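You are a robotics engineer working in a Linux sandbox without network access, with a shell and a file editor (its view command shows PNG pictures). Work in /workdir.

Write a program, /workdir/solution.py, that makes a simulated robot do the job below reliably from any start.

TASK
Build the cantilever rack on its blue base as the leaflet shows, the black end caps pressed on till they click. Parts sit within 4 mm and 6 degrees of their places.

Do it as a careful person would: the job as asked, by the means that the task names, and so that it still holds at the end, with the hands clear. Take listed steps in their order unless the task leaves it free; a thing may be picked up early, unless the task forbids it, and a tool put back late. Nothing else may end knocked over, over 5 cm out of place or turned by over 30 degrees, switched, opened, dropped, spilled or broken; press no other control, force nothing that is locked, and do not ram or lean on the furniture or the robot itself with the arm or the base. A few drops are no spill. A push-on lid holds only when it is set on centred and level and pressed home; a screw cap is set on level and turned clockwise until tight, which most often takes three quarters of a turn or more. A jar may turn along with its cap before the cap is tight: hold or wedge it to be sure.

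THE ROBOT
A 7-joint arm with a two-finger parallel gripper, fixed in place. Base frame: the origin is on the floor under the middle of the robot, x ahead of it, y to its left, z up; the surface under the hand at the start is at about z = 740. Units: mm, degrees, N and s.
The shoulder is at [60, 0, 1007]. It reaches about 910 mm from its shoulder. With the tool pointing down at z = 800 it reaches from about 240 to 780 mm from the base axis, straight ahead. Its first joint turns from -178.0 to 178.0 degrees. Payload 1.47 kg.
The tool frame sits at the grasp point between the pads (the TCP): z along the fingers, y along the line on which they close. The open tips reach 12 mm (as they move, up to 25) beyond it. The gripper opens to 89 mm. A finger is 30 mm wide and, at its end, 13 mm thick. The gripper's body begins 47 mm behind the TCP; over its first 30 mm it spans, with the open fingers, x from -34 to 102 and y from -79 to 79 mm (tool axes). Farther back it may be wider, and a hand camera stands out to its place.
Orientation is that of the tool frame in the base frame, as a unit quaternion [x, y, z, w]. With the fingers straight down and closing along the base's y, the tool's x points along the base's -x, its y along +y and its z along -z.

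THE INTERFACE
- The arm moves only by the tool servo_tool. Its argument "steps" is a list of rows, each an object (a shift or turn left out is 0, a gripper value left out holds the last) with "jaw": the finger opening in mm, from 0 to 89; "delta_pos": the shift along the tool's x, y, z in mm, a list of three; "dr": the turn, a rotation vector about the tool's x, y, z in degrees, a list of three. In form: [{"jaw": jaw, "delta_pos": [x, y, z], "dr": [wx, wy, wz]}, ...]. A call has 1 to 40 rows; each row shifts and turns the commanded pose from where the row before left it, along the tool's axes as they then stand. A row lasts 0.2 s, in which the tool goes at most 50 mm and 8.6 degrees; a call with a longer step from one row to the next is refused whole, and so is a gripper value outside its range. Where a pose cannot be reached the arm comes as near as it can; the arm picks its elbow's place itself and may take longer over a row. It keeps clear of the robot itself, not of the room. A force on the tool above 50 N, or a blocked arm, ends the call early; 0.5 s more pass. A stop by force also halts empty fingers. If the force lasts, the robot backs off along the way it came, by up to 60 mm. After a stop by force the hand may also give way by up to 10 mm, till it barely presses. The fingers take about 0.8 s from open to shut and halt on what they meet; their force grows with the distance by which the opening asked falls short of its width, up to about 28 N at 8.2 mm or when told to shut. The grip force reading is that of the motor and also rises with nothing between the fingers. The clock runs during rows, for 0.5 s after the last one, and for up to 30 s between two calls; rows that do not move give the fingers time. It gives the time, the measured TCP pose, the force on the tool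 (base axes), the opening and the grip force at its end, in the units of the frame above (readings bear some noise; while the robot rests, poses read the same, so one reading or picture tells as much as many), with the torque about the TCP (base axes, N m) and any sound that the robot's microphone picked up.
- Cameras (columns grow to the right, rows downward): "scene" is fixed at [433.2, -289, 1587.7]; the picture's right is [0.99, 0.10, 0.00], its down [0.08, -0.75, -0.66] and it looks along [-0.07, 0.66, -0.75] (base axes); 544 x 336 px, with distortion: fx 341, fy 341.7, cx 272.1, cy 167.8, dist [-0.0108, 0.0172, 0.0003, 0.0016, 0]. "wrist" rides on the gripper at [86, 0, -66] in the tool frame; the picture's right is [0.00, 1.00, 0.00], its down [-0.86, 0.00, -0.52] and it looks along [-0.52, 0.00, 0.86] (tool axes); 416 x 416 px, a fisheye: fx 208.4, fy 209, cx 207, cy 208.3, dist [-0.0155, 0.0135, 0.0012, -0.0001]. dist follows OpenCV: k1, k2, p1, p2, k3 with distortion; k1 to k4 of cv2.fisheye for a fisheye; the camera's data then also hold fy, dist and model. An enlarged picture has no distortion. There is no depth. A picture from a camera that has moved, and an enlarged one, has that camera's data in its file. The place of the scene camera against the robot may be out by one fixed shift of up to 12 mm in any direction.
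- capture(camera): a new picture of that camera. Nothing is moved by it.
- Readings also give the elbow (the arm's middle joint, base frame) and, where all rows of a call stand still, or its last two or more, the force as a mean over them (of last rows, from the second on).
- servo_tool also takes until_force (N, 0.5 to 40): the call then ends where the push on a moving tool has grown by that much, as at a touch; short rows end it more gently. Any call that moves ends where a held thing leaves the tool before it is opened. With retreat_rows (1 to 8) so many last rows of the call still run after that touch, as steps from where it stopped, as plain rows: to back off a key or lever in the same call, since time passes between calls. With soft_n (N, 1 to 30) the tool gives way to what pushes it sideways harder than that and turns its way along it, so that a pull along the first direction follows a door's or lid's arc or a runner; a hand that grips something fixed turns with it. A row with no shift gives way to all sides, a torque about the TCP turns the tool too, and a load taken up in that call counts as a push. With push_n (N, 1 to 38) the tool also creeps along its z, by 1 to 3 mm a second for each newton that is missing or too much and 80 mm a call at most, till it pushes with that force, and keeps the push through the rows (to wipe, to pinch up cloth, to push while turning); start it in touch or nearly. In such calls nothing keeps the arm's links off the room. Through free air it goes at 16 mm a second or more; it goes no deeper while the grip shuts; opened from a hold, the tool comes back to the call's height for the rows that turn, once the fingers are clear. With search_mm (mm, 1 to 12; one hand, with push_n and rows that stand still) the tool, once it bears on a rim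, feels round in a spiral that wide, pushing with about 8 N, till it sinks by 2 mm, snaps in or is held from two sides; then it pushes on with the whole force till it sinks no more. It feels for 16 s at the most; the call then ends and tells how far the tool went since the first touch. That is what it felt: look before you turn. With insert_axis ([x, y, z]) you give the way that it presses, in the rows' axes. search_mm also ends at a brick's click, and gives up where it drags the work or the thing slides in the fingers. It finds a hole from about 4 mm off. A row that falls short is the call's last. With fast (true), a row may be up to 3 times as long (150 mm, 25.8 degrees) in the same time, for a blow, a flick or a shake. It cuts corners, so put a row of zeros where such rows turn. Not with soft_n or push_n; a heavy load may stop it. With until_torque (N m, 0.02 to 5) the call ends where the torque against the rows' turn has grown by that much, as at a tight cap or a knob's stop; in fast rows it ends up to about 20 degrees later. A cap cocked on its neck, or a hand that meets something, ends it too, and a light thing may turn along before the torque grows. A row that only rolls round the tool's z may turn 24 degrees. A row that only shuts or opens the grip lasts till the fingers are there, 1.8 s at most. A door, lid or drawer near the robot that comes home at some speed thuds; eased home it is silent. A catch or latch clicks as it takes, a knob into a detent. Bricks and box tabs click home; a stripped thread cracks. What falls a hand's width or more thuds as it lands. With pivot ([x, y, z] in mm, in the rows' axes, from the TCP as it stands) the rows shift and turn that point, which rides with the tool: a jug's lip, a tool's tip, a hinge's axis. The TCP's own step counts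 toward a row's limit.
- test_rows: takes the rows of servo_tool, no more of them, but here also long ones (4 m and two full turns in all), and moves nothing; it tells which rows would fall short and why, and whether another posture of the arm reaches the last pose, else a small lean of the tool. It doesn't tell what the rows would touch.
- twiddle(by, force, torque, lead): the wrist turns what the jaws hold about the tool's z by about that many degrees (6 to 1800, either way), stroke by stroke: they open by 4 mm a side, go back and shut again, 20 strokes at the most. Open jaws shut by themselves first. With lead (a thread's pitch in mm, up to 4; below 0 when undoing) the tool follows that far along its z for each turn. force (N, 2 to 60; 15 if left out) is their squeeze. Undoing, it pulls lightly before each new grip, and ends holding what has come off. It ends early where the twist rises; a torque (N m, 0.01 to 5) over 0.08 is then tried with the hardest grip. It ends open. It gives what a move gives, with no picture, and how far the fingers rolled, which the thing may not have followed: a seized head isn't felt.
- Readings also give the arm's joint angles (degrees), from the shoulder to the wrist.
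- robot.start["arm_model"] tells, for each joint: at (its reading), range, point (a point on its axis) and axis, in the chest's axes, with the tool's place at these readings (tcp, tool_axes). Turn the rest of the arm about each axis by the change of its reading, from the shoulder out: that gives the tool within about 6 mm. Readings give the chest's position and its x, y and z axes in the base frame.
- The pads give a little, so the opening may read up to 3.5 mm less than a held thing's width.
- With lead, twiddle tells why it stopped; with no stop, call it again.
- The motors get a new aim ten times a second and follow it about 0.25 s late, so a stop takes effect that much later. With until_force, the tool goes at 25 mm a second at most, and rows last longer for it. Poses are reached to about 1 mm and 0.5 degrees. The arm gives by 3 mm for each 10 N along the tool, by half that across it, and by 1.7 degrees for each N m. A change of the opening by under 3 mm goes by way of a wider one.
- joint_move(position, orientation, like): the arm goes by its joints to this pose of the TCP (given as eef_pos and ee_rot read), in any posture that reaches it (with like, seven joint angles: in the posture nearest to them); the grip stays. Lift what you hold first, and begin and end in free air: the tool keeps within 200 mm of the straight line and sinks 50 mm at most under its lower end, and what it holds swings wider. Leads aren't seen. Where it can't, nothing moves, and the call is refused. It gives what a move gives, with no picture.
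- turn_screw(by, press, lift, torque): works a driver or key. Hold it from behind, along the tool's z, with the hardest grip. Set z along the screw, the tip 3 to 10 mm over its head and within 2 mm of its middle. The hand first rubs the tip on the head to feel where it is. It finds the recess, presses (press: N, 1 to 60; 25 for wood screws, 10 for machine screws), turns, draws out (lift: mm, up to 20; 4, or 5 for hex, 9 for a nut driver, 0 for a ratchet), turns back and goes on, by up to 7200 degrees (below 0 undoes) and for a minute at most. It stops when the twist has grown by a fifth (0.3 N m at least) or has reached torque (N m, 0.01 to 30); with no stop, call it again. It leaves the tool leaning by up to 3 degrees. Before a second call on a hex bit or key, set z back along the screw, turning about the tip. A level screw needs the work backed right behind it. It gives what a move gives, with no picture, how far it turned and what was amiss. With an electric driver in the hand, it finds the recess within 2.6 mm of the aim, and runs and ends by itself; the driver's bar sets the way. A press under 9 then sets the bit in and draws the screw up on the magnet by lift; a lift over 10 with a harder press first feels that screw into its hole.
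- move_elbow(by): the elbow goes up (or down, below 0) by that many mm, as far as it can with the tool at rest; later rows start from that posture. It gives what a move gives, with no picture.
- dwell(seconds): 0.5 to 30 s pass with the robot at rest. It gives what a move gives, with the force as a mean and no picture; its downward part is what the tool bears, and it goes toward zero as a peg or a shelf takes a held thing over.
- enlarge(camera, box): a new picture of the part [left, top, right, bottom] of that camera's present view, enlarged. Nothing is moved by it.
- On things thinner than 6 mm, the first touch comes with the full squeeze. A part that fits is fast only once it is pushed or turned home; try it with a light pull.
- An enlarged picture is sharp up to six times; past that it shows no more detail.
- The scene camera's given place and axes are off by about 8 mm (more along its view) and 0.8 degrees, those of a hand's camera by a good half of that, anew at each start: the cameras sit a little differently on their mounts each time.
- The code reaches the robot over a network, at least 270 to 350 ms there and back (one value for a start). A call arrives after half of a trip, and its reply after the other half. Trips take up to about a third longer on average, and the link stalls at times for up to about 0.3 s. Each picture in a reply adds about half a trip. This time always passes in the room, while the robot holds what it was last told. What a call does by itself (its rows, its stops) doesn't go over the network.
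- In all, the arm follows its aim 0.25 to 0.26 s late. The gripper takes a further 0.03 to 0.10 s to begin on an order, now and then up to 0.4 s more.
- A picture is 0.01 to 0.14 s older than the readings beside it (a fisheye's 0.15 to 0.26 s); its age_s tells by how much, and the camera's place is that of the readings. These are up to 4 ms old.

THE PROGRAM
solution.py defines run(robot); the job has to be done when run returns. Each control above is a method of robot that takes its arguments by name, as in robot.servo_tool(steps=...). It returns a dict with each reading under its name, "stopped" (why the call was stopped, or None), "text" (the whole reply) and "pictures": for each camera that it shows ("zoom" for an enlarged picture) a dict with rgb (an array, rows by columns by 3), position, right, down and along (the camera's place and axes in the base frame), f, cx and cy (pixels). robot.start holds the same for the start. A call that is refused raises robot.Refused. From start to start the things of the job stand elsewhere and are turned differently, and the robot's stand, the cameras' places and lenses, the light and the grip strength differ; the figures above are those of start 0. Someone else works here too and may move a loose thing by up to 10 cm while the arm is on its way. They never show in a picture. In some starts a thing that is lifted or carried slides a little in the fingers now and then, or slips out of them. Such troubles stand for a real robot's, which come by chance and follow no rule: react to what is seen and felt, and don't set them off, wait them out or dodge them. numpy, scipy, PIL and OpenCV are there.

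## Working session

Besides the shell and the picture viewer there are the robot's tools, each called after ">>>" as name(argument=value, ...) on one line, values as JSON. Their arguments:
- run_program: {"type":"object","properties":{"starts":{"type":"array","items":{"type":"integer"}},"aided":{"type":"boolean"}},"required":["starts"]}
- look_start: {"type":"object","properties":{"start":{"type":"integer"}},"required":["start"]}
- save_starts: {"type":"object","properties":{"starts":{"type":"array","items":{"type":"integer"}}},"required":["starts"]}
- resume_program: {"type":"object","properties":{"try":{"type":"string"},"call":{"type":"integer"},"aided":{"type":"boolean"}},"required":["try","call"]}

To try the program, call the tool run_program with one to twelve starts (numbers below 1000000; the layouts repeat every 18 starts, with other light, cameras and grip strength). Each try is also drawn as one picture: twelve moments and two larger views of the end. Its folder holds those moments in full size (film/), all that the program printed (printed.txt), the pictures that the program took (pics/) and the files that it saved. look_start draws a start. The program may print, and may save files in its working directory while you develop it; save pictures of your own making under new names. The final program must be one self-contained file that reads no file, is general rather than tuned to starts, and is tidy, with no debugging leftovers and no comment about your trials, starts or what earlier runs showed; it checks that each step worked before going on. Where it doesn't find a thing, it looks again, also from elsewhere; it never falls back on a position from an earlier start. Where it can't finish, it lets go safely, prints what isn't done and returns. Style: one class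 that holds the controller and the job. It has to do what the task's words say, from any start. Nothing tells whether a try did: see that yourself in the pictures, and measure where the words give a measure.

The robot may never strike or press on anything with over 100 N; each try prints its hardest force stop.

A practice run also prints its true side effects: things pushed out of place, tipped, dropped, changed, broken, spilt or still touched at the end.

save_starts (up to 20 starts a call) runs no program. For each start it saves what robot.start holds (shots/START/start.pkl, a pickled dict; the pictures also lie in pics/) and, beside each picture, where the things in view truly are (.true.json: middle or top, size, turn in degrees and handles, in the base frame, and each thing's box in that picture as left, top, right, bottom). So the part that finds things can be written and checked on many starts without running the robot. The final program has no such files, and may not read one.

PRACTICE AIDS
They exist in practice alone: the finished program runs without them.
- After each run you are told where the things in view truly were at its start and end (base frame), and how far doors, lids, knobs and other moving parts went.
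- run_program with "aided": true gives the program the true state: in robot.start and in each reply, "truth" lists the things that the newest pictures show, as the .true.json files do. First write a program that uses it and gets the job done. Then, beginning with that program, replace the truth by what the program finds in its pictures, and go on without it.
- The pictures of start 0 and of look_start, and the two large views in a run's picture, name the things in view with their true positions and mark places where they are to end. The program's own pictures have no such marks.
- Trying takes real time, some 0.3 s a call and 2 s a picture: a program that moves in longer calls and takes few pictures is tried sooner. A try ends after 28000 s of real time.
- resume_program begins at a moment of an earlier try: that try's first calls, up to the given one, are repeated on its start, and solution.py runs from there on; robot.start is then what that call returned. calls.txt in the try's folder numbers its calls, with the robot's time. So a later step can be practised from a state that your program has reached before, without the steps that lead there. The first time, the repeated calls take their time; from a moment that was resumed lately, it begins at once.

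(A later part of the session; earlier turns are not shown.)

```bash
cd /workdir/dev; cat src/g_see.py
```

```text
    # ------------------------------------------------------------ seeing

    def add(self, kind, pose):
        self.things.append(Record(kind=kind, pose=pose, slot=None, tries=0, failed=[], parked=False))
        return self.things[-1]

    def all_of(self, kind):
        return [thing for thing in self.things if thing.kind == kind]

    def scenery(self, *without):
        """The boxes of all known things but these, and their colours."""
        things = [thing for thing in self.things if thing not in without]
        return (np.concatenate([np.zeros((0, 4, 4))] + [t.pose @ SHAPES[t.kind].boxes for t in things]),
                np.concatenate([np.zeros(0, int)] + [SHAPES[t.kind].colours for t in things]))

    def make_view(self, picture, gap):
        axes = np.array([picture['right'], picture['down'], picture['along']]).T
        tool = frame(Rotation.from_matrix(axes).as_matrix(), picture['position']) @ inverse(CAMERA)
        rgb = picture['rgb']
        if not self.greys:
            self.greys.append(table_colour(rgb[:len(rgb) * 3 // 5], np.array([150, 147, 137]), 0.2))
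        grey = table_colour(rgb, np.median(self.greys, axis=0), 0.07) if picture['f'] > 130 else self.greys[0]
        self.greys.append(grey)
        return Record(
            tool=tool, f=picture['f'], centre=np.array([picture['cx'], picture['cy']]),
            tone=((rgb / grey) ** 1.6).astype(np.float32), label=colour_labels(rgb, grey),
            hand=tool @ np.concatenate([fingers(gap), HAND[[0, 2]]]))

    def best_views(self, views, points, count):
        """The views that show the most of these points, and the most sharply."""
        merits = []
        for view in views:
            eye = view.tool @ self.mount
            pixels, depth = project(view, eye, points)
            shown = (labels_at(view.label, pixels) != HIDDEN) & np.isinf(ray_hits(eye[:3, 3], points, view.hand)).all(1)
            merits.append(shown.mean() * np.sqrt(view.f / depth.mean()))
        return [views[k] for k in np.argsort(merits)[::-1][:count] if merits[k] > 0]

    def sights(self, views, kind, pose, *without, count=6):
        """The best views of a thing, each with its camera's pose and the other boxes that lie in line with it."""
        boxes, colours = self.scenery(*without)
        result = []
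        for view in self.best_views(views, moved(pose, SHAPES[kind].inside[:12]), count):
            eye = view.tool @ self.mount
            every = np.concatenate([boxes, view.hand])
            line = eye[:3, 3] + np.linspace(0.1, 1.2, 12)[:, None] * (pose[:3, 3] - eye[:3, 3])
            near = box_distance(line, every).min(0) < SHAPES[kind].reach + 45
            result.append((view, eye, every[near], np.r_[colours, [BLACK] * len(view.hand)][near]))
        return result

    @staticmethod
    def edge_evidence(kind, pose, sights, reach):
        """Rows for the thing's pose and the camera's mount, offsets, weights, scales, and the share that fits."""
        local = inverse(pose)
        table, fitting, total = [np.zeros((0, 15))], 0, 0
        for view, eye, boxes, colours in sights:
            eye = local @ eye
            points, out, offset, found, grain, clear = match_edges(SHAPES[kind], eye, view, reach, (local @ boxes, colours))
            fitting += clear @ (found & (np.abs(offset) < 0.5 + 0.7 * grain))
            total += clear.sum()
            points, out, offset, grain, clear = (array[found] for array in (points, out, offset, grain, clear))
            seen = (points - eye[:3, 3]) @ eye[:3, :3]
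            weight = clear ** 2 * min(1, 25 / max(len(points), 1)) / ((0.4 * grain) ** 2 + (0.001 * seen[:, 2]) ** 2 + 0.02)
            table.append(np.c_[edge_rows(points, out), -edge_rows(seen, out @ eye[:3, :3]), offset, weight,
                               np.maximum(reach / 5, 0.15 + 0.4 * grain)])
        return np.vstack(table), fitting / (total + 5)

    def fit(self, kind, pose, sights, reaches, holds):
        """The pose nearby at which the thing's outline meets the edges in the pictures, and how well it does."""
        start, share = pose, 0
        for reach in reaches:
            table, share = self.edge_evidence(kind, pose, sights, reach)
            pose = stepped(pose, robust_step(table[:, :6], *table[:, 12:].T, holds, difference(start, pose)))
        return pose, share

    @staticmethod
    def coverage(kind, pose, sights, labels=None):
        """For each view: the thing's visible area, the part with its colour, and the sum of its votes."""
        local = inverse(pose)
        return np.array([match_faces(SHAPES[kind], local @ eye, view, labels[view] if labels else view.label,
                                     (local @ boxes, colours))
                         for view, eye, boxes, colours in sights]).reshape(-1, 3)

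    def calibrate(self, pose, views, reaches):
        """Fit the camera's place on the hand together with the base's pose, and give that pose."""
        holds = block_diag(FLAT, firmness((5, 5, 9, 0.5, 0.5, 0.5)))
        for reach in reaches:
            sights = self.sights(views, 'base', pose, *self.all_of('base'), count=12)
            table = self.edge_evidence('base', pose, sights, reach)[0]
            drift = np.r_[difference(levelled(pose), pose), difference(CAMERA, self.mount)]
            step = robust_step(table[:, :12], *table[:, 12:].T, holds, drift)
            self.mount, pose = stepped(self.mount, step[6:]), stepped(pose, step[:6])
        return pose

    def unclaimed(self, views, colour, *without):
        """Each view's labels without the hand, and without what known things of this colour account for."""
        boxes, colours = self.scenery(*without)
        labels = {}
        for view in views:
            eye = view.tool @ self.mount
            label = labels[view] = view.label.copy()
            known = boxes if colour == BLACK else boxes[(colours == colour) | (colours == PRINT)]
            label[(label == colour) & outline_mask(view, eye, known, 2.5)] = CLAIMED
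            label[outline_mask(view, eye, view.hand, 2)] = HIDDEN
        return labels

    def likelihood(self, views, labels, votes, corner, pitch, size):
        """The mean vote of the views at each point of a grid."""
        table = np.float32(np.c_[votes, np.arange(CLAIMED + 1) != HIDDEN])
        total = sum(spread_over(view, view.tool @ self.mount, table[labels[view]], corner, pitch, size)
                    for view in views)
        return total[..., 0] / np.maximum(total[..., 1], 2)

    def over_table(self, heights):
        """The corner, pitch and size of the grid that lies at these evenly spaced heights over the table's cells."""
        return (self.table.cells[0, 0] + heights[0] * UP, (CELL, CELL, heights[-1] - heights[len(heights) - 2]),
                (*self.table.within.shape, len(heights)))

    def sweep(self, volume, samples, weights, headings):
        """The few poses flat on the table at which weighted samples meet the most in a volume over its cells."""
        padded = np.pad(np.moveaxis(volume, 2, 0), ((0, 0), (60, 60), (60, 60))).astype(np.float32)
        rows, columns = self.table.within.shape
        scores = np.zeros((len(headings), rows, columns), np.float32)
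        for score, heading in zip(scores, headings):
            for (i, j, k), weight in zip(np.rint(moved(turn(z=heading), samples) / CELL).astype(int), weights):
                score += np.float32(weight) * padded[k, 60 + i:60 + i + rows, 60 + j:60 + j + columns]
        scores *= self.table.within
        poses = []
        while len(poses) < 3 and scores.max() > 0:
            k, i, j = np.unravel_index(scores.argmax(), scores.shape)
            poses.append(shift(*self.table.cells[i, j]) @ turn(z=headings[k]))
            scores[np.abs(headings - headings[k]) < 20, max(i - 3, 0):i + 4, max(j - 3, 0):j + 4] = 0
        return poses

    def find_leaflet(self, views):
        """The leaflet stands where all views agree on its print."""
        total = squares = count = 0
        for view in views:
            light = np.log(view.tone.mean(2) + 0.05)
            ink = cv2.GaussianBlur(light, (0, 0), view.f / 130) - cv2.GaussianBlur(light, (0, 0), view.f / 40)
            ink = np.tanh(12 * ink) * (cv2.blur(np.float32(view.label == GREY), (9, 9)) > 0.3)
            ink[outline_mask(view, view.tool @ self.mount, view.hand, 6)] = 0
            seen = spread_over(view, view.tool @ self.mount, ink, *self.over_table(CELL * np.arange(46)))
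            total, squares, count = total + seen, squares + seen ** 2, count + (seen != 0)
        face = SHAPES['leaflet'].face[SHAPES['leaflet'].normal[:, 2] > 0.5]
        face = moved(LEAFLET_LEAN, face[face[:, 1] > 25])
        headings = np.arange(-60, 60, 1.5) + azimuth(self.table.top[:3, 3]) - 90
        poses = self.sweep((total ** 2 - squares) / np.maximum(count, 3), face, np.ones(len(face)), headings)
        self.things = [thing for thing in self.things if thing.kind != 'leaflet']
        if poses:
            self.add('leaflet', poses[0] @ LEAFLET_LEAN)

    def flat_poses(self, views, labels, kind):
        """The likeliest poses of the base or of a holder."""
        form = SHAPES[kind]
        spread = np.arange(-160, 161, 9.0)
        samples = np.array(list(product(spread, spread, [form.boxes[0, 2, 3]])))
        outside = box_distance(samples, form.boxes).min(1)
        inner, ring = outside < 0, (outside > 4) & (outside < 14)
        volume = self.likelihood(views, labels, VOTES[form.colours[0]], *self.over_table([1.7 * samples[0, 2]]))
        weights = inner / inner.sum() - 0.6 * ring / ring.sum()
        poses = self.sweep(volume, samples[inner | ring] * (1, 1, 0), weights[inner | ring], np.arange(0, 180, 5))
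        return [pose @ turn(z=half) for pose in poses for half in (0, 180)]

    def find_holder(self, views, kind):
        labels = self.unclaimed(views, WOOD)
        poses = self.flat_poses(views, labels, kind)
        fits = [self.appraise(kind, pose, self.sights(views, kind, pose), labels, (10, 10, 5, 3, 2)) for pose in poses]
        best = max(fits, key=lambda fit: fit.score * fit.sound, default=None)
        if best and best.sound:
            self.add(kind, best.pose)

    def place_base(self, views):
        """Find the base, and by it the camera's true place on the hand."""
        labels = self.unclaimed(views, BLUE)
        trials = []
        for pose in self.flat_poses(views, labels, 'base')[:2]:
            self.mount = CAMERA
            pose = self.calibrate(pose, views, (16, 12, 8, 5, 3))
            trials.append((self.appraise('base', pose, self.sights(views, 'base', pose), labels, (2,)), self.mount))
        best, self.mount = max(trials, key=lambda trial: trial[0].score, default=(None, CAMERA))
        return best and best.sound and self.add('base', best.pose)

    def plausibility(self, kind, pose, *without):
        """Less for a part that is sunk into other things, and less if they don't bear it up."""
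        if kind not in PARTS:
            return 1.0
        form = SHAPES[kind]
        solid = np.concatenate([self.scenery(*without)[0], GROUND[None]])
        solid = solid[box_distance(pose[None, :3, 3], solid)[0] < form.reach + 5]
        if len(solid) == 0:
            return 0.5
        points = moved(pose, np.vstack([form.edge, form.face]))
        distance = box_distance(points, solid).min(1)
        touching = (points[distance < 3.5] - moved(pose, form.centre[None]))[:, :2].astype(np.float32)
        borne = len(touching) > 2 and cv2.pointPolygonTest(cv2.convexHull(touching), (0.0, 0.0), True) > -3
        return 0.95 ** max(-distance.min() - 2, 0) * (1 if borne else 0.75)

    def appraise(self, kind, pose, sights, labels, reaches, *without):
        """Fit the thing from this pose on, and tell how well the views bear it out."""
        form = SHAPES[kind]
        pose, share = self.fit(kind, pose, sights, reaches, leeway(kind, pose))
        area, right, gain = self.coverage(kind, pose, sights, labels).T
        showing = ((right > 0.4 * area) & (right > 0.03 * form.area.sum())).sum()
        score = gain.sum() * (0.1 + share) * self.plausibility(kind, pose, *without)
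        if kind == 'cap' and pose[2, 2] < 0.9:
            score *= 0.7
        sound = share > 0.35 and showing >= 2 and gain.sum() > 0.3 * area.sum()
        DEBUG(kind, pose[:3, 3], pose[2, :3], round(share, 2), showing, round(gain.sum() / (area.sum() + 1), 2), self.plausibility(kind, pose, *without), int(score))
        return SimpleNamespace(pose=pose, share=share, score=score, sound=sound)

    def best_variant(self, kind, pose, sights, labels, *without):
        """The best fit among the poses in which the part's main piece fills the same space."""
        spine, _, variants = SPINES[kind]
        poses = [pose @ spine @ variant @ inverse(spine) for variant in variants]
        if kind == 'cap' or (kind == 'upright' and abs(pose[2, 2]) > 0.98):
            poses = [self.lowered(kind, pose, *without) for pose in poses]
        odds = [self.plausibility(kind, pose, *without) for pose in poses]
        fits = [self.appraise(kind, pose, sights, labels, (4, 3, 2), *without)
                for pose, chance in zip(poses, odds) if chance > 0.5 * max(odds)]
        return max(fits, key=lambda fit: fit.score)

    def lowered(self, kind, pose, *without):
        """The pose moved up or down till the thing rests on the table or on a holder."""
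        boxes, colours = self.scenery(*without)
        rises = TABLE_Z - moved(pose, SHAPES[kind].vertices)[:, 2].min() + np.arange(0, 40, 2.0)
        poses = np.array([shift(z=rise) @ pose for rise in rises])
        return poses[(clearance(poses[:, None] @ SHAPES[kind].boxes, boxes[colours == WOOD], 0) > -1.5).argmax()]

    def rough_poses(self, kind, seed, views, labels):
        """A few poses near the seed in which the part lies within what all views show of its colour."""
        form = SHAPES[kind]
        pitch = np.clip(form.reach / 20, 2.5, 6)
        spine, leans, _ = SPINES[kind]
        room = form.reach + 10
        low = np.r_[seed[:2] - 2 * room, TABLE_Z - 1.5 * pitch]
        size = np.ceil(np.array([4 * room, 4 * room, 2 * form.reach + 50]) / pitch).astype(int) + 3
        volume = self.likelihood(views, labels, VOTES[form.colours[0]], low, (pitch,) * 3, size)
        volume[:, :, [0, 1, -1]] = -1
        inside = moved(inverse(spine) @ form.boxes[0], np.random.default_rng(0).uniform(-0.9, 0.9, (60, 3)))
        turns = [turn(z=yaw) @ turn(y=lean) for lean in leans
                 for yaw in np.arange(0, 360 if 0 < lean < 90 else 180, np.clip(500 / form.reach, 5, 20))
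                 if lean or yaw < 1]
        anchors = np.argwhere(volume > 0.35)
        anchors = anchors[np.linalg.norm(low[:2] + pitch * anchors[:, :2] - seed[:2], axis=1) < room]
        if len(anchors) == 0:
            return []
        anchors = anchors[::len(anchors) // 2000 + 1]
        padded = np.pad(volume, ((0, 0), (0, 0), (30, 30)), constant_values=-1).copy()
        strides = np.array(padded.strides) // padded.itemsize
        cells = np.rint(moved(np.array(turns), inside) / pitch).astype(int) @ strides
        scores = np.array([padded.take(((anchors + (0, 0, 30)) @ strides)[:, None] + row).mean(1) for row in cells])
        poses = []
        axes = np.array(turns)[:, :3, 2]
        while len(poses) < 4 and scores.max() > 0.15:
            k, a = np.unravel_index(scores.argmax(), scores.shape)
            poses.append(shift(*low + pitch * anchors[a]) @ turns[k])
            alike = np.abs(axes @ axes[k]) > np.cos(2 * pitch / form.reach + 0.05)
            scores[np.ix_(alike, np.linalg.norm(anchors - anchors[a], axis=1) < 3.5)] = 0
        return [pose @ turn(x=flip) @ turn(z=roll) @ inverse(spine) for pose in poses for flip in (0, 180)
                for roll in range(0, {'pin': 1, 'cap': 90}.get(kind, 360), 30)]

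    def recognise(self, kind, seed, views, labels):
        """Try to account for what is seen at the seed as a part of this kind."""
        form, (spine, _, variants) = SHAPES[kind], SPINES[kind]
        near = self.best_views(views, seed + min(form.reach / 2, 20) * CORNERS, 6)
        poses = self.rough_poses(kind, seed, near, labels)
        if not poses:
            return False
        first = np.clip(form.reach / 6, 4, 10)
        sights = self.sights(views, kind, poses[0])
        for slide in (True, False):
            gains = [self.coverage(kind, pose, sights[:4], labels)[:, 2].sum() for pose in poses]
            fits = [self.appraise(kind, poses[k], sights, labels, (first, first, first / 2, 3))
                    for k in np.argsort(gains)[::-1][:5 if slide else 3]]
            best = max(fits, key=lambda fit: fit.score)
            if not slide or form.reach < 100:
                break
            poses = [best.pose @ spine @ shift(z=z) @ variant @ inverse(spine)
                     for z in range(-72, 73, 8) for variant in variants]
        if best.share > 0.2:
            best = self.best_variant(kind, best.pose, self.sights(views, kind, best.pose), labels)
        return best.sound and self.add(kind, best.pose)

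    def find(self, views, kind):
        """Look in these views for the parts of this kind that aren't known yet; gives the spots that stay unclear."""
        form = SHAPES[kind]
        spot = np.sort(halves(form.boxes[0]))[1]
        heights = np.arange(6, 62, 7)
        points = self.table.cells[:, :, None] + UP * heights[:, None]
        untried, unclear, odds = self.table.inset > 12 if kind == 'cap' else self.table.within.copy(), [], None
        while len(unclear) < 6 and len(self.all_of(kind)) < form.count:
            if odds is None:
                labels = self.unclaimed(views, form.colours[0])
                odds = self.likelihood(views, labels, VOTES[form.colours[0]], *self.over_table(heights))
                odds = cv2.GaussianBlur(np.maximum(odds, 0) * untried[..., None], (0, 0), spot / 10)
            best = np.unravel_index((odds * untried[..., None]).argmax(), odds.shape)
            if odds[best] < 0.1 or not untried[best[:2]]:
                break
            if self.recognise(kind, points[best], views, labels):
                odds = None
            else:
                untried &= np.linalg.norm(points[:, :, 0, :2] - points[best][:2], axis=2) > 2 * spot + 10
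                unclear.append(points[best])
        return unclear

    def map_table(self, views):
        """Find the grey work table among its neighbours, as a grid of cells that are on it."""
        steps = np.arange(-1320, 1321, CELL)
        cells = np.stack(np.meshgrid(steps + SHOULDER[0], steps, [TABLE_Z], indexing='ij'), -1)[:, :, 0]
        votes = self.likelihood(views, self.unclaimed(views, GREY), TABLE_VOTES, cells[0, 0], (CELL,) * 3,
                                (*cells.shape[:2], 1))[..., 0]
        middle = (len(steps) // 2,) * 2
        trials = []
        for heading in np.arange(0, 360, 1.5):
            turned = cv2.warpAffine(votes, cv2.getRotationMatrix2D(middle, -heading, 1), votes.shape)
            score = cv2.blur(turned, tuple(np.int32(2 * halves(TABLE)[1::-1] / CELL).tolist()))
            near = (np.abs(steps[:, None]) < 500) & (steps > 400) & (steps < 900)
            i, j = np.unravel_index(np.where(near, score, -1).argmax(), score.shape)
            trials.append((score[i, j], heading, steps[i], steps[j]))
        _, heading, x, y = max(trials)
        top = shift(SHOULDER[0]) @ turn(z=heading) @ shift(x, y) @ TABLE
        inset = -box_distance(cells.reshape(-1, 3), top[None]).reshape(votes.shape)
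        j, i, columns, rows = cv2.boundingRect(np.uint8(inset > -20))
        crop = np.s_[i:i + rows, j:j + columns]
        self.table = SimpleNamespace(cells=cells[crop], inset=inset[crop], within=inset[crop] > -20, top=top)
```

```bash
cd /workdir/dev; cat src/h_move.py src/i_plan.py
```

```text
    # ------------------------------------------------------------ moving

    def call(self, control, **arguments):
        reply = getattr(self.robot, control)(**arguments)
        self.resting = control in ('dwell', 'enlarge')
        if 'eef_pos' in reply:
            self.reading = reply
            self.tool = frame(Rotation.from_quat(reply['ee_rot']).as_matrix(), reply['eef_pos'] - self.bias)
            self.carry_along()
            if self.held and (reply['finger_gap'] < 3 or 'left the tool' in str(reply['stopped'])):
                lost, self.held = self.held, None
                self.forget(lost)
                raise Stuck(f'the {lost.kind} slipped out of the fingers')
        return reply

    def forget(self, thing):
        """Strike a thing from what is known, and note its spot for another look."""
        self.things.remove(thing)
        self.doubts.append(thing.pose[:3, 3].copy())
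        if thing.slot:
            thing.slot.part = None

    def carry_along(self):
        if self.held:
            self.held.pose = self.tool @ self.grip

    @property
    def joints(self):
        return np.array(self.reading['joint angles'], float)

    def obstacles(self, *without):
        """The boxes of all that stands on the table and around it, but these things and what is held."""
        boxes = [self.scenery(self.held, *without)[0], [POLE, COLUMN], self.reserved]
        return np.concatenate(boxes + [leaflet.pose @ LEAFLET_BACK for leaflet in self.all_of('leaflet')])

    def free_space(self, joints, enough):
        """How near the arm, the hand and what it holds come to anything in each posture."""
        body = np.concatenate([HAND, fingers(self.reading['finger_gap'])]
                              + ([self.grip @ SHAPES[self.held.kind].boxes] if self.held else []))
        obstacles = np.concatenate([self.obstacles(), [GROUND]])
        return np.minimum(clearance(tool_poses(joints)[:, None] @ body, obstacles, enough),
                          self.arm_space(joints, enough))

    def arm_space(self, joints, enough, *without):
        obstacles = np.concatenate([self.obstacles(*without), [GROUND]])
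        return clearance(link_boxes(joints), obstacles[(obstacles != COLUMN).any((1, 2))], enough)

    def is_free(self, start, end):
        """Whether the way between two postures, straight in the joints, keeps well clear of everything."""
        share = np.linspace(0, 1, int(np.abs(end - start).max() / 2.5) + 3)
        joints = start + share[:, None] * (end - start)
        space = self.free_space(joints, 30)
        places = tool_poses(joints)[:, :3, 3]
        need = np.minimum(space[0] - 1 + 0.1 * np.linalg.norm(places - places[0], axis=1),
                          space[-1] - 1 + 0.1 * np.linalg.norm(places - places[-1], axis=1))
        return (space >= np.minimum(need, 25)).all()

    def exposure(self, joints):
        """How badly the held part would fare if it fell in each posture: from a height, or near the table's edge."""
        places = (tool_poses(joints) @ self.grip)[:, :3, 3]
        inset = -box_distance(places * (1, 1, 0) + TABLE_Z * UP, self.table.top[None])[:, 0]
        return (places[:, 2] - TABLE_Z) / 120 + np.clip(100 - inset, 0, 130) / 30

    def waypoints(self, ends):
        """Postures that lie scattered above two postures and between them, and some with the arm drawn in."""
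        near = ends[0] + np.r_[np.zeros(36), np.ones(36), self.random.random(40)][:, None] * (ends[1] - ends[0])
        poses = tool_poses(near)
        poses[72:, 2, 3] = tool_poses(ends)[:, 2, 3].min()
        for pose, offset in zip(poses, self.random.uniform((-200, -110, 10), (160, 110, 400), (len(near), 3))):
            pose[:3, 3] += turn(z=azimuth(pose[:3, 3]))[:3, :3] @ offset * self.random.uniform(0.25, 1)
        over, reached = solve_joints(poses, near, 7)
        tucked = ends[0] + self.random.integers(0, 3, (16, 7)) / 2 * (ends[1] - ends[0])
        tucked[:, 1:4:2] = self.random.uniform((-30, 60), (15, 120), (16, 2))
        nodes = np.vstack([over[reached & (np.abs(over - near).max(1) < 90)], tucked])
        return nodes[np.isfinite(awkwardness(nodes))]

    def route(self, goal, direct):
        """A short free way from here to the posture goal; with a part in the hand, a low one over the table."""
        ends = np.array([self.joints, goal])
        if direct and not self.held and self.is_free(*ends):
            return [goal]
        nodes = self.waypoints(ends)
        space = self.free_space(nodes, 60)
        nodes, cramp = np.vstack([ends, nodes[space > 26]]), np.r_[0, 0, 60 - space[space > 26]]
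        length = np.linalg.norm((nodes[:, None] - nodes) * (1, 1, 1, 1, 0.4, 0.4, 0.2), axis=2) + 20
        if self.held:
            middles = self.exposure((nodes[:, None] + nodes).reshape(-1, 7) / 2).reshape(length.shape)
            length *= 1 + (4 * middles + middles.diagonal() + middles.diagonal()[:, None]) / 6
        length += 20 + cramp + cramp[:, None]
        if not direct:
            length[0, 1] = length[1, 0] = np.inf
        free = set()
        for _ in range(400):
            distance, previous = dijkstra(length, indices=0, return_predecessors=True)
            if np.isinf(distance[1]):
                break
            way = [1]
            while way[0]:
                way.insert(0, previous[way[0]])
            for i, j in sorted(set(zip(way, way[1:])) - free, key=min):
                if not self.is_free(nodes[i], nodes[j]):
                    length[i, j] = length[j, i] = np.inf
                    break
                free.add((i, j))
            else:
                return list(nodes[way[1:]])
        return []

    def swing_to(self, goal):
        """Move the joints straight to this posture, in legs that keep near the straight line."""
        start = self.joints
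        places = tool_poses(start + np.linspace(0, 1, 9)[:, None] * (goal - start))[:, :3, 3]
        bulge = np.linalg.norm(places - np.linspace(places[0], places[-1], 9), axis=1).max()
        sag = places[[0, -1], 2].min() - places[:, 2].min()
        legs = int(np.sqrt(max(bulge / 110, sag / 25))) + 1
        for joints in start + (np.arange(legs)[:, None] + 1) / legs * (goal - start):
            if np.abs(joints - self.joints).max() < 0.3:
                continue
            pose = tool_poses(joints[None])[0]
            reply = self.call('joint_move', position=pose[:3, 3].tolist(), like=joints.tolist(),
                              orientation=Rotation.from_matrix(pose[:3, :3]).as_quat().tolist())
            self.check(reply)

    def check(self, reply):
        """A move that was to be free and was stopped has met something that isn't known."""
        if reply['stopped']:
            self.doubts.append(self.tool[:3, 3].copy())
            raise Stuck(f"a move was stopped: {reply['stopped']}")

    def travel(self, goal):
        """Go to this posture by a free way."""
        direct = True
        for _ in range(4):
            try:
                for joints in self.route(goal, direct):
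                    self.swing_to(joints)
                    if (joints == goal).all():
                        return
            except self.robot.Refused:
                direct = False
        raise Stuck('there is no free way')

    def go(self, tool, like):
        """Bring the tool to this pose by a free way, in a posture like the given one."""
        joints, reached = solve_joints(tool[None], like[None])
        if not reached[0]:
            raise Stuck('a pose is out of reach')
        self.travel(joints[0])

    def glide(self, *poses, pace=40.0, **options):
        """Move the tool through these poses on straight lines, at pace mm a row, then let it come to rest."""
        rows, last = [], self.tool
        for pose in poses:
            step = difference(last, pose)
            count = int(max(np.linalg.norm(step[:3]) / pace, np.linalg.norm(step[3:]) / 7)) + 1
            for aim in [stepped(last, step * (k + 1) / count) for k in range(count)]:
                row = difference(last, aim).round(1)
                rows.append({'delta_pos': row[:3].tolist(), 'dr': row[3:].tolist()})
                last = stepped(last, row)
        rows.append({})
        for first in range(0, len(rows), 40):
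            reply = self.call('servo_tool', steps=rows[first:first + 40], **options)
            if reply['stopped']:
                break
        return reply

    def set_jaw(self, gap):
        return self.call('servo_tool', steps=[{'jaw': float(gap)}])

    # ------------------------------------------------------------ looking

    def photograph(self, points, least=26):
        """An enlarged picture of these points from where the hand is."""
        if not self.resting:
            self.call('dwell', seconds=0.5)
        lens = self.robot.start['pictures']['wrist']
        shown = np.isinf(ray_hits(self.mount[:3, 3], moved(inverse(self.tool), points), HAND[:3])).all(1)
        local = moved(inverse(self.tool @ self.mount), points[shown] if shown.any() else points)
        angle = np.arctan2(np.hypot(*local[:, :2].T), local[:, 2])
        pixels = unit(local[:, :2]) * angle[:, None] * lens['f'] + (lens['cx'], lens['cy'])
        half = np.clip(np.ptp(pixels, axis=0).max() / 2, least, 0.68 * lens['f'])
        middle = np.clip((pixels.min(0) + pixels.max(0)) / 2, half, np.array(lens['rgb'].shape[1::-1]) - half)
        reply = self.call('enlarge', camera='wrist', box=np.r_[middle - half, middle + half].astype(int).tolist())
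        view = self.make_view(reply['pictures']['zoom'], self.reading['finger_gap'])
        self.bias += 0.3 * (self.tool - view.tool)[:3, 3]
        self.tool = view.tool
        self.carry_along()
        return view

    def look(self, centre, reach, earlier=(), distances=(300, 380, 460), leans=(12, 24, 36), rolls=(0,), near=None):
        """Picture a disc from a free place, and from another side than the earlier views do."""
        poses, slants = [], []
        for distance, lean, heading, roll in product(distances, leans, range(0, 360, 30), rolls):
            back = (turn(z=heading) @ turn(y=lean))[:3, 2]
            place = centre + distance * back
            outward = turn(z=azimuth(place) + roll)[:3, 0]
            side = unit(np.cross(outward, back))
            axes = np.array([np.cross(back, side), side, -back]).T
            poses.append(frame(axes, place) @ turn(y=min(20, 2500 / reach + 3)) @ shift(*-CAMERA[:3, 3]))
            slants.append(np.r_[back, distance])
        slants = np.array(slants)
        joints, cost = postures(np.array(poses))
        cost += slants[:, 3] / 150 + np.abs(joints - (self.joints if near is None else near)).max(1) / 90
        cost += 2 * (slants[:, 2] > np.cos(np.radians(min(leans) + 1)))
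        for view in earlier:
            parallax = np.degrees(np.arccos(slants[:, :3] @ unit((view.tool @ CAMERA)[:3, 3] - centre) * 0.9999))
            cost += (np.maximum(45 - parallax, 0) / 18) ** 2
        tall = self.scenery(self.held)[0]
        tall = tall[box_distance(centre[None], tall)[0] > 25]
        if len(tall):
            hits = ray_hits(centre, centre + slants[:, :3], tall @ np.diag([1.2, 1.2, 1.2, 1]))
            cost += 5 * (hits.min(1) < slants[:, 3])
        good = np.flatnonzero(np.isfinite(cost))
        good = good[self.free_space(joints[good], 30) >= 30]
        for k in good[np.argsort(cost[good])][:4]:
            try:
                self.travel(joints[k])
            except Stuck:
                continue
            return [self.photograph(centre + reach * np.r_[np.eye(3)[:2], -np.eye(3)[:2]] @ unit(poses[k][:3, :3].T))]
        return []

    def look_round(self, centre, reach, sides, **options):
        views = []
        for _ in range(sides):
            views += self.look(centre, reach, views, **options)
        return views

    # ------------------------------------------------------------ planning

    def loose(self, *kinds):
        return [thing for thing in self.things
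                if thing.kind in (kinds or PARTS) and thing.slot is None and thing is not self.held]

    def rack(self):
        return [thing for thing in self.things if thing.slot]

    @staticmethod
    def site(pose, cost=0.0, way=WAY_DOWN, thing=None, slot=None, askew=0.0):
        """A pose at which a part is taken or left, its way there, and how much wider than usual the fingers open."""
        return Record(pose=pose, cost=cost, way=way, thing=thing, slot=slot, askew=askew)

    def is_clear(self, kind, pose, way, least, *without):
        """Whether a part has room on its way to this pose."""
        shifts = np.vstack([np.linspace(a, b, 5)[:-1] for a, b in zip(way, way[1:])])
        bodies = displaced(pose[None], shifts[None])[0][:, None] @ SHAPES[kind].boxes
        return clearance(bodies, self.obstacles(*without), least + 1).min() > least

    def sources(self, thing, askew):
        """The sites at which a part can be taken: as it lies, or askew, so that the closing fingers turn it."""
        kind, pose = thing.kind, thing.pose
        cost = 2 * thing.tries + 25 * (not self.is_clear(kind, pose, WAY_DOWN, -3, thing))
        if kind == 'pin' and abs(pose[2, 2]) < 0.8:
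            pose = pose @ turn(z=np.degrees(np.arctan2(pose[2, 1], pose[2, 0])))
        sites = [self.site(pose @ same, cost, thing=thing) for same in SYMMETRIES.get(kind, [turn()])]
        spine = pose @ SPINES[kind][0]
        if askew and abs(spine[2, 2]) < 0.8:
            reach = int(SHAPES[kind].reach / 35)
            turns = [(UP, angle, abs(angle)) for angle in (-40, -20, 20, 40)]
            turns += [(spine[:3, 2], angle, abs(angle) / 4) for angle in (-36, -18, 18, 36)]
            for step, (axis, angle, wider) in product(range(-reach, reach + 1), turns):
                middle = spine[:3, 3] + 28 * step * spine[:3, 2]
                turned = shift(*middle) @ turn(*axis * angle) @ shift(*-middle) @ pose
                sites.append(self.site(turned, cost + 4 + abs(angle) / 4, thing=thing, askew=wider))
        return sites

    def goals(self, slots):
        sites = []
        for slot in slots:
            seat = seat_of(slot)
            if self.is_clear(slot.kind, seat, way_in(slot.kind, seat), -1, *self.rack()):
                sites += [self.site(seat @ same, slot.misses, way_in(slot.kind, seat), slot=slot)
                          for same in SYMMETRIES.get(slot.kind, [turn()])]
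        return sites

    def free_spots(self, reach, count):
        """Spots of the table that have room for a thing, are easy to reach and lie far from anything tall."""
        cells = self.table.cells[::3, ::3].reshape(-1, 3)
        boxes = np.concatenate([self.obstacles(), self.finished_rack()])
        room = np.minimum(box_distance(cells, boxes).min(1), self.table.inset[::3, ::3].ravel() - 25)
        tall = moved(boxes, CORNERS)[:, :, 2].max(1) > TABLE_Z + 90
        merit = np.minimum(room, reach + 40) + 0.2 * np.minimum(box_distance(cells, boxes[tall]).min(1), 250)
        merit -= 0.4 * np.maximum(np.abs(radius(cells) - 460) - 70, 0)
        spots = []
        for _ in range(count):
            spots.append(cells[merit.argmax()])
            merit[np.linalg.norm(cells - spots[-1], axis=1) < 130] = -np.inf
        return spots

    def stations(self, kind, rests=None):
        """Sites on free spots of the table at which a part can be set down."""
        form = SHAPES[kind]
        sites = []
        for spot, (rest, cost), heading in product(self.free_spots(form.reach, 4), rests or RESTS[kind], range(0, 360, 30)):
            pose = turn(z=azimuth(spot) + heading) @ rest
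            pose[:3, 3] = spot - UP * moved(pose, form.vertices)[:, 2].min()
            sites.append(self.site(pose, cost))
        bodies = np.array([site.pose for site in sites])[:, None] @ form.boxes
        inset = -box_distance(moved(bodies, CORNERS).reshape(-1, 3), self.table.top[None]).reshape(len(sites), -1).min(1)
        room = clearance(bodies, self.obstacles(), 25)
        return [site for site, free, gap in zip(sites, room, inset) if free > 20 and gap > 35]

    def access(self, sites, grasps, widths):
        """What it costs to have the hand at each site with its grasp and width, and the arm's posture there."""
        tools = np.array([site.pose for site in sites]) @ grasps
        gaps, which = np.unique(np.minimum(widths + PLAY + [site.askew for site in sites], WIDE_OPEN), return_inverse=True)
        hands = np.array([fingers(gap) for gap in gaps])[which]
        cost, joints = np.zeros(len(sites)), np.zeros((len(sites), 7))
        ways = np.array([site.way for site in sites])
        back = standoff(tools)[:, :3, 3] - tools[:, :3, 3]
        inward = -40 * tools[:, :3, 2]
        path = displaced(tools, np.stack([ways[:, 2], ways[:, 1] / 2, ways[:, 1], ways[:, :2].mean(1), ways[:, 0],
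                                          inward / 2, inward, back], axis=1))
        for thing in dict.fromkeys(site.thing for site in sites):
            solid = np.concatenate([self.obstacles(thing), [GROUND]])
            todo = np.flatnonzero([site.thing is thing for site in sites])
            for stages, (body, least, enough) in product((slice(1), slice(1, None)), ((hands, 1.2, 4), (HAND, 2, 16))):
                bodies = path[todo, stages, None] @ (HAND if body is HAND else body[todo, None])
                gap = clearance(bodies.reshape(len(todo), np.prod(bodies.shape[1:3]), 4, 4), solid, enough)
                cost[todo] += np.where(gap > least, enough / 7 * ((enough - gap) / (enough - least)) ** 2, np.inf)
                todo = todo[gap > least]
            todo = todo[[sites[k].askew > 0 for k in todo]]
            if len(todo):
                bodies = tools[todo, None] @ np.concatenate([hands[todo], np.tile(HAND, (len(todo), 1, 1, 1))], axis=1)
                cost[todo[clearance(bodies, thing.pose @ SHAPES[thing.kind].boxes, 2) < 1.5]] = np.inf
        todo = np.flatnonzero(np.isfinite(cost))
        joints[todo], price = postures(tools[todo])
        cost[todo] += price / 2
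        for stage in (0, 4, 7):
            todo = np.flatnonzero(np.isfinite(cost))
            there, reached = solve_joints(path[todo, stage], joints[todo], 5)
            reached &= (np.abs(there - joints[todo]).max(1, initial=0) < 50) & (self.arm_space(there, 15) > 12)
            cost[todo] += np.where(reached, awkwardness(there) / 6, np.inf)
        return cost, joints

    def basic_costs(self, sites, grasps, widths, touches):
        """What each site costs with each grasp before any obstacle but the table is heeded."""
        poses = np.array([site.pose for site in sites])
        sizes, which = np.unique(widths, return_inverse=True)
        tips = np.array([fingers(width + PLAY)[:2] for width in sizes])[which]
        ends = np.concatenate([grasps[:, None] @ tips, grasps[:, None] @ HAND[1:5]], axis=1)
        corners = moved(ends, CORNERS).reshape(-1, 3).astype(np.float32)
        ups, up = np.unique(poses[:, 2, :3].round(4), axis=0, return_inverse=True)
        lowest = np.array([(corners @ row).reshape(len(grasps), -1).min(1) for row in ups])[up] + poses[:, 2, 3:]
        slant = np.degrees(np.arccos(np.clip(-poses[:, 2, :3] @ grasps[:, :3, 2].T, -1, 1)))
        cost = np.array([site.cost for site in sites])[:, None] + (slant / 60) ** 2
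        for row, site in zip(cost, sites):
            if site.askew:
                row[np.linalg.norm(moved(site.pose - site.thing.pose, touches), axis=1) > 7] = np.inf
        return np.where((lowest > TABLE_Z + 1.2) & (slant < 97), cost, np.inf)

    def plan(self, kind, sources, stations, goals):
        """The first move of the cheapest chain that brings a part from the hand or from a source to a goal.

        A link of the chain is a site and a grasp. Links start with a guessed cost, and those on the most
        promising chains are worked out until a whole chain is known.
        """
        if not goals or not (sources or self.held):
            return None
        grasps, widths, touches, quality = GRASPS[kind]
        if self.held:
            grasps, widths, quality = np.r_[grasps, [inverse(self.grip)]], np.r_[widths, self.width], np.r_[quality, 0]
        sites = sources + stations + goals
        start, via, end = np.split(np.arange(len(sites)), np.cumsum([len(sources), len(stations)]))
        basic = self.basic_costs(sites, grasps, widths, touches) + quality
        for row, site in zip(basic, sources):
            for failed in site.thing.failed:
                row += 4 * ((np.abs(site.pose @ grasps - failed) @ (30, 30, 30, 1)).max(1) < 20)
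        if self.held and self.held.tries > 1:
            basic[end, -1] += 10 * self.held.tries
        cost, known, joints = basic + 2.5, np.zeros(basic.shape, bool), {}
        while True:
            taken = np.r_[np.full(len(grasps) - 1, np.inf), 0] if self.held else cost[start].min(0)
            before, after = [taken], [cost[end].min(0)]
            for reach in (before, after) * 3:
                rest = (cost[via] + reach[-1]).min(1, keepdims=True) + 3
                reach.append(np.minimum(reach[-1], (cost[via] + rest).min(0, initial=np.inf)))
            through = cost.copy()
            through[start] += after[-1]
            through[end] += before[-1]
            through[via] += 3 + np.minimum(before[-1] + (cost[via] + after[-1]).min(1, keepdims=True),
                                           after[-1] + (cost[via] + before[-1]).min(1, keepdims=True))
            total = (before[-1] + after[0]).min()
            if np.isinf(total):
                return None
            if not (~known & (through < total + 1e-6)).any():
                break
            order = np.argsort(np.where(known, np.inf, through), axis=None)[:250 + known.sum() // 4]
            i, j = np.unravel_index(order[(~known & np.isfinite(through)).ravel()[order]], cost.shape)
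            price, posture = self.access([sites[k] for k in i], grasps[j], widths[j])
            cost[i, j], known[i, j] = basic[i, j] + price, True
            joints.update(zip(zip(i, j), posture))
        if self.held:
            j = len(grasps) - 1
            i = np.r_[via, end][through[np.r_[via, end], j].argmin()]
        else:
            i, j = np.unravel_index(through[start].argmin(), cost[start].shape)
        return Record(site=sites[i], grasp=grasps[j], width=widths[j], joints=joints[i, j], cost=total)

    def plan_from(self, things, stations, goals):
        """A plan for one of these loose parts; the hand stands askew to it only if it can't be had otherwise."""
        for askew in (False, True) if things else ():
            move = self.plan(things[0].kind, [site for thing in things for site in self.sources(thing, askew)],
                             stations, goals)
            if move:
                return move
        return None
```

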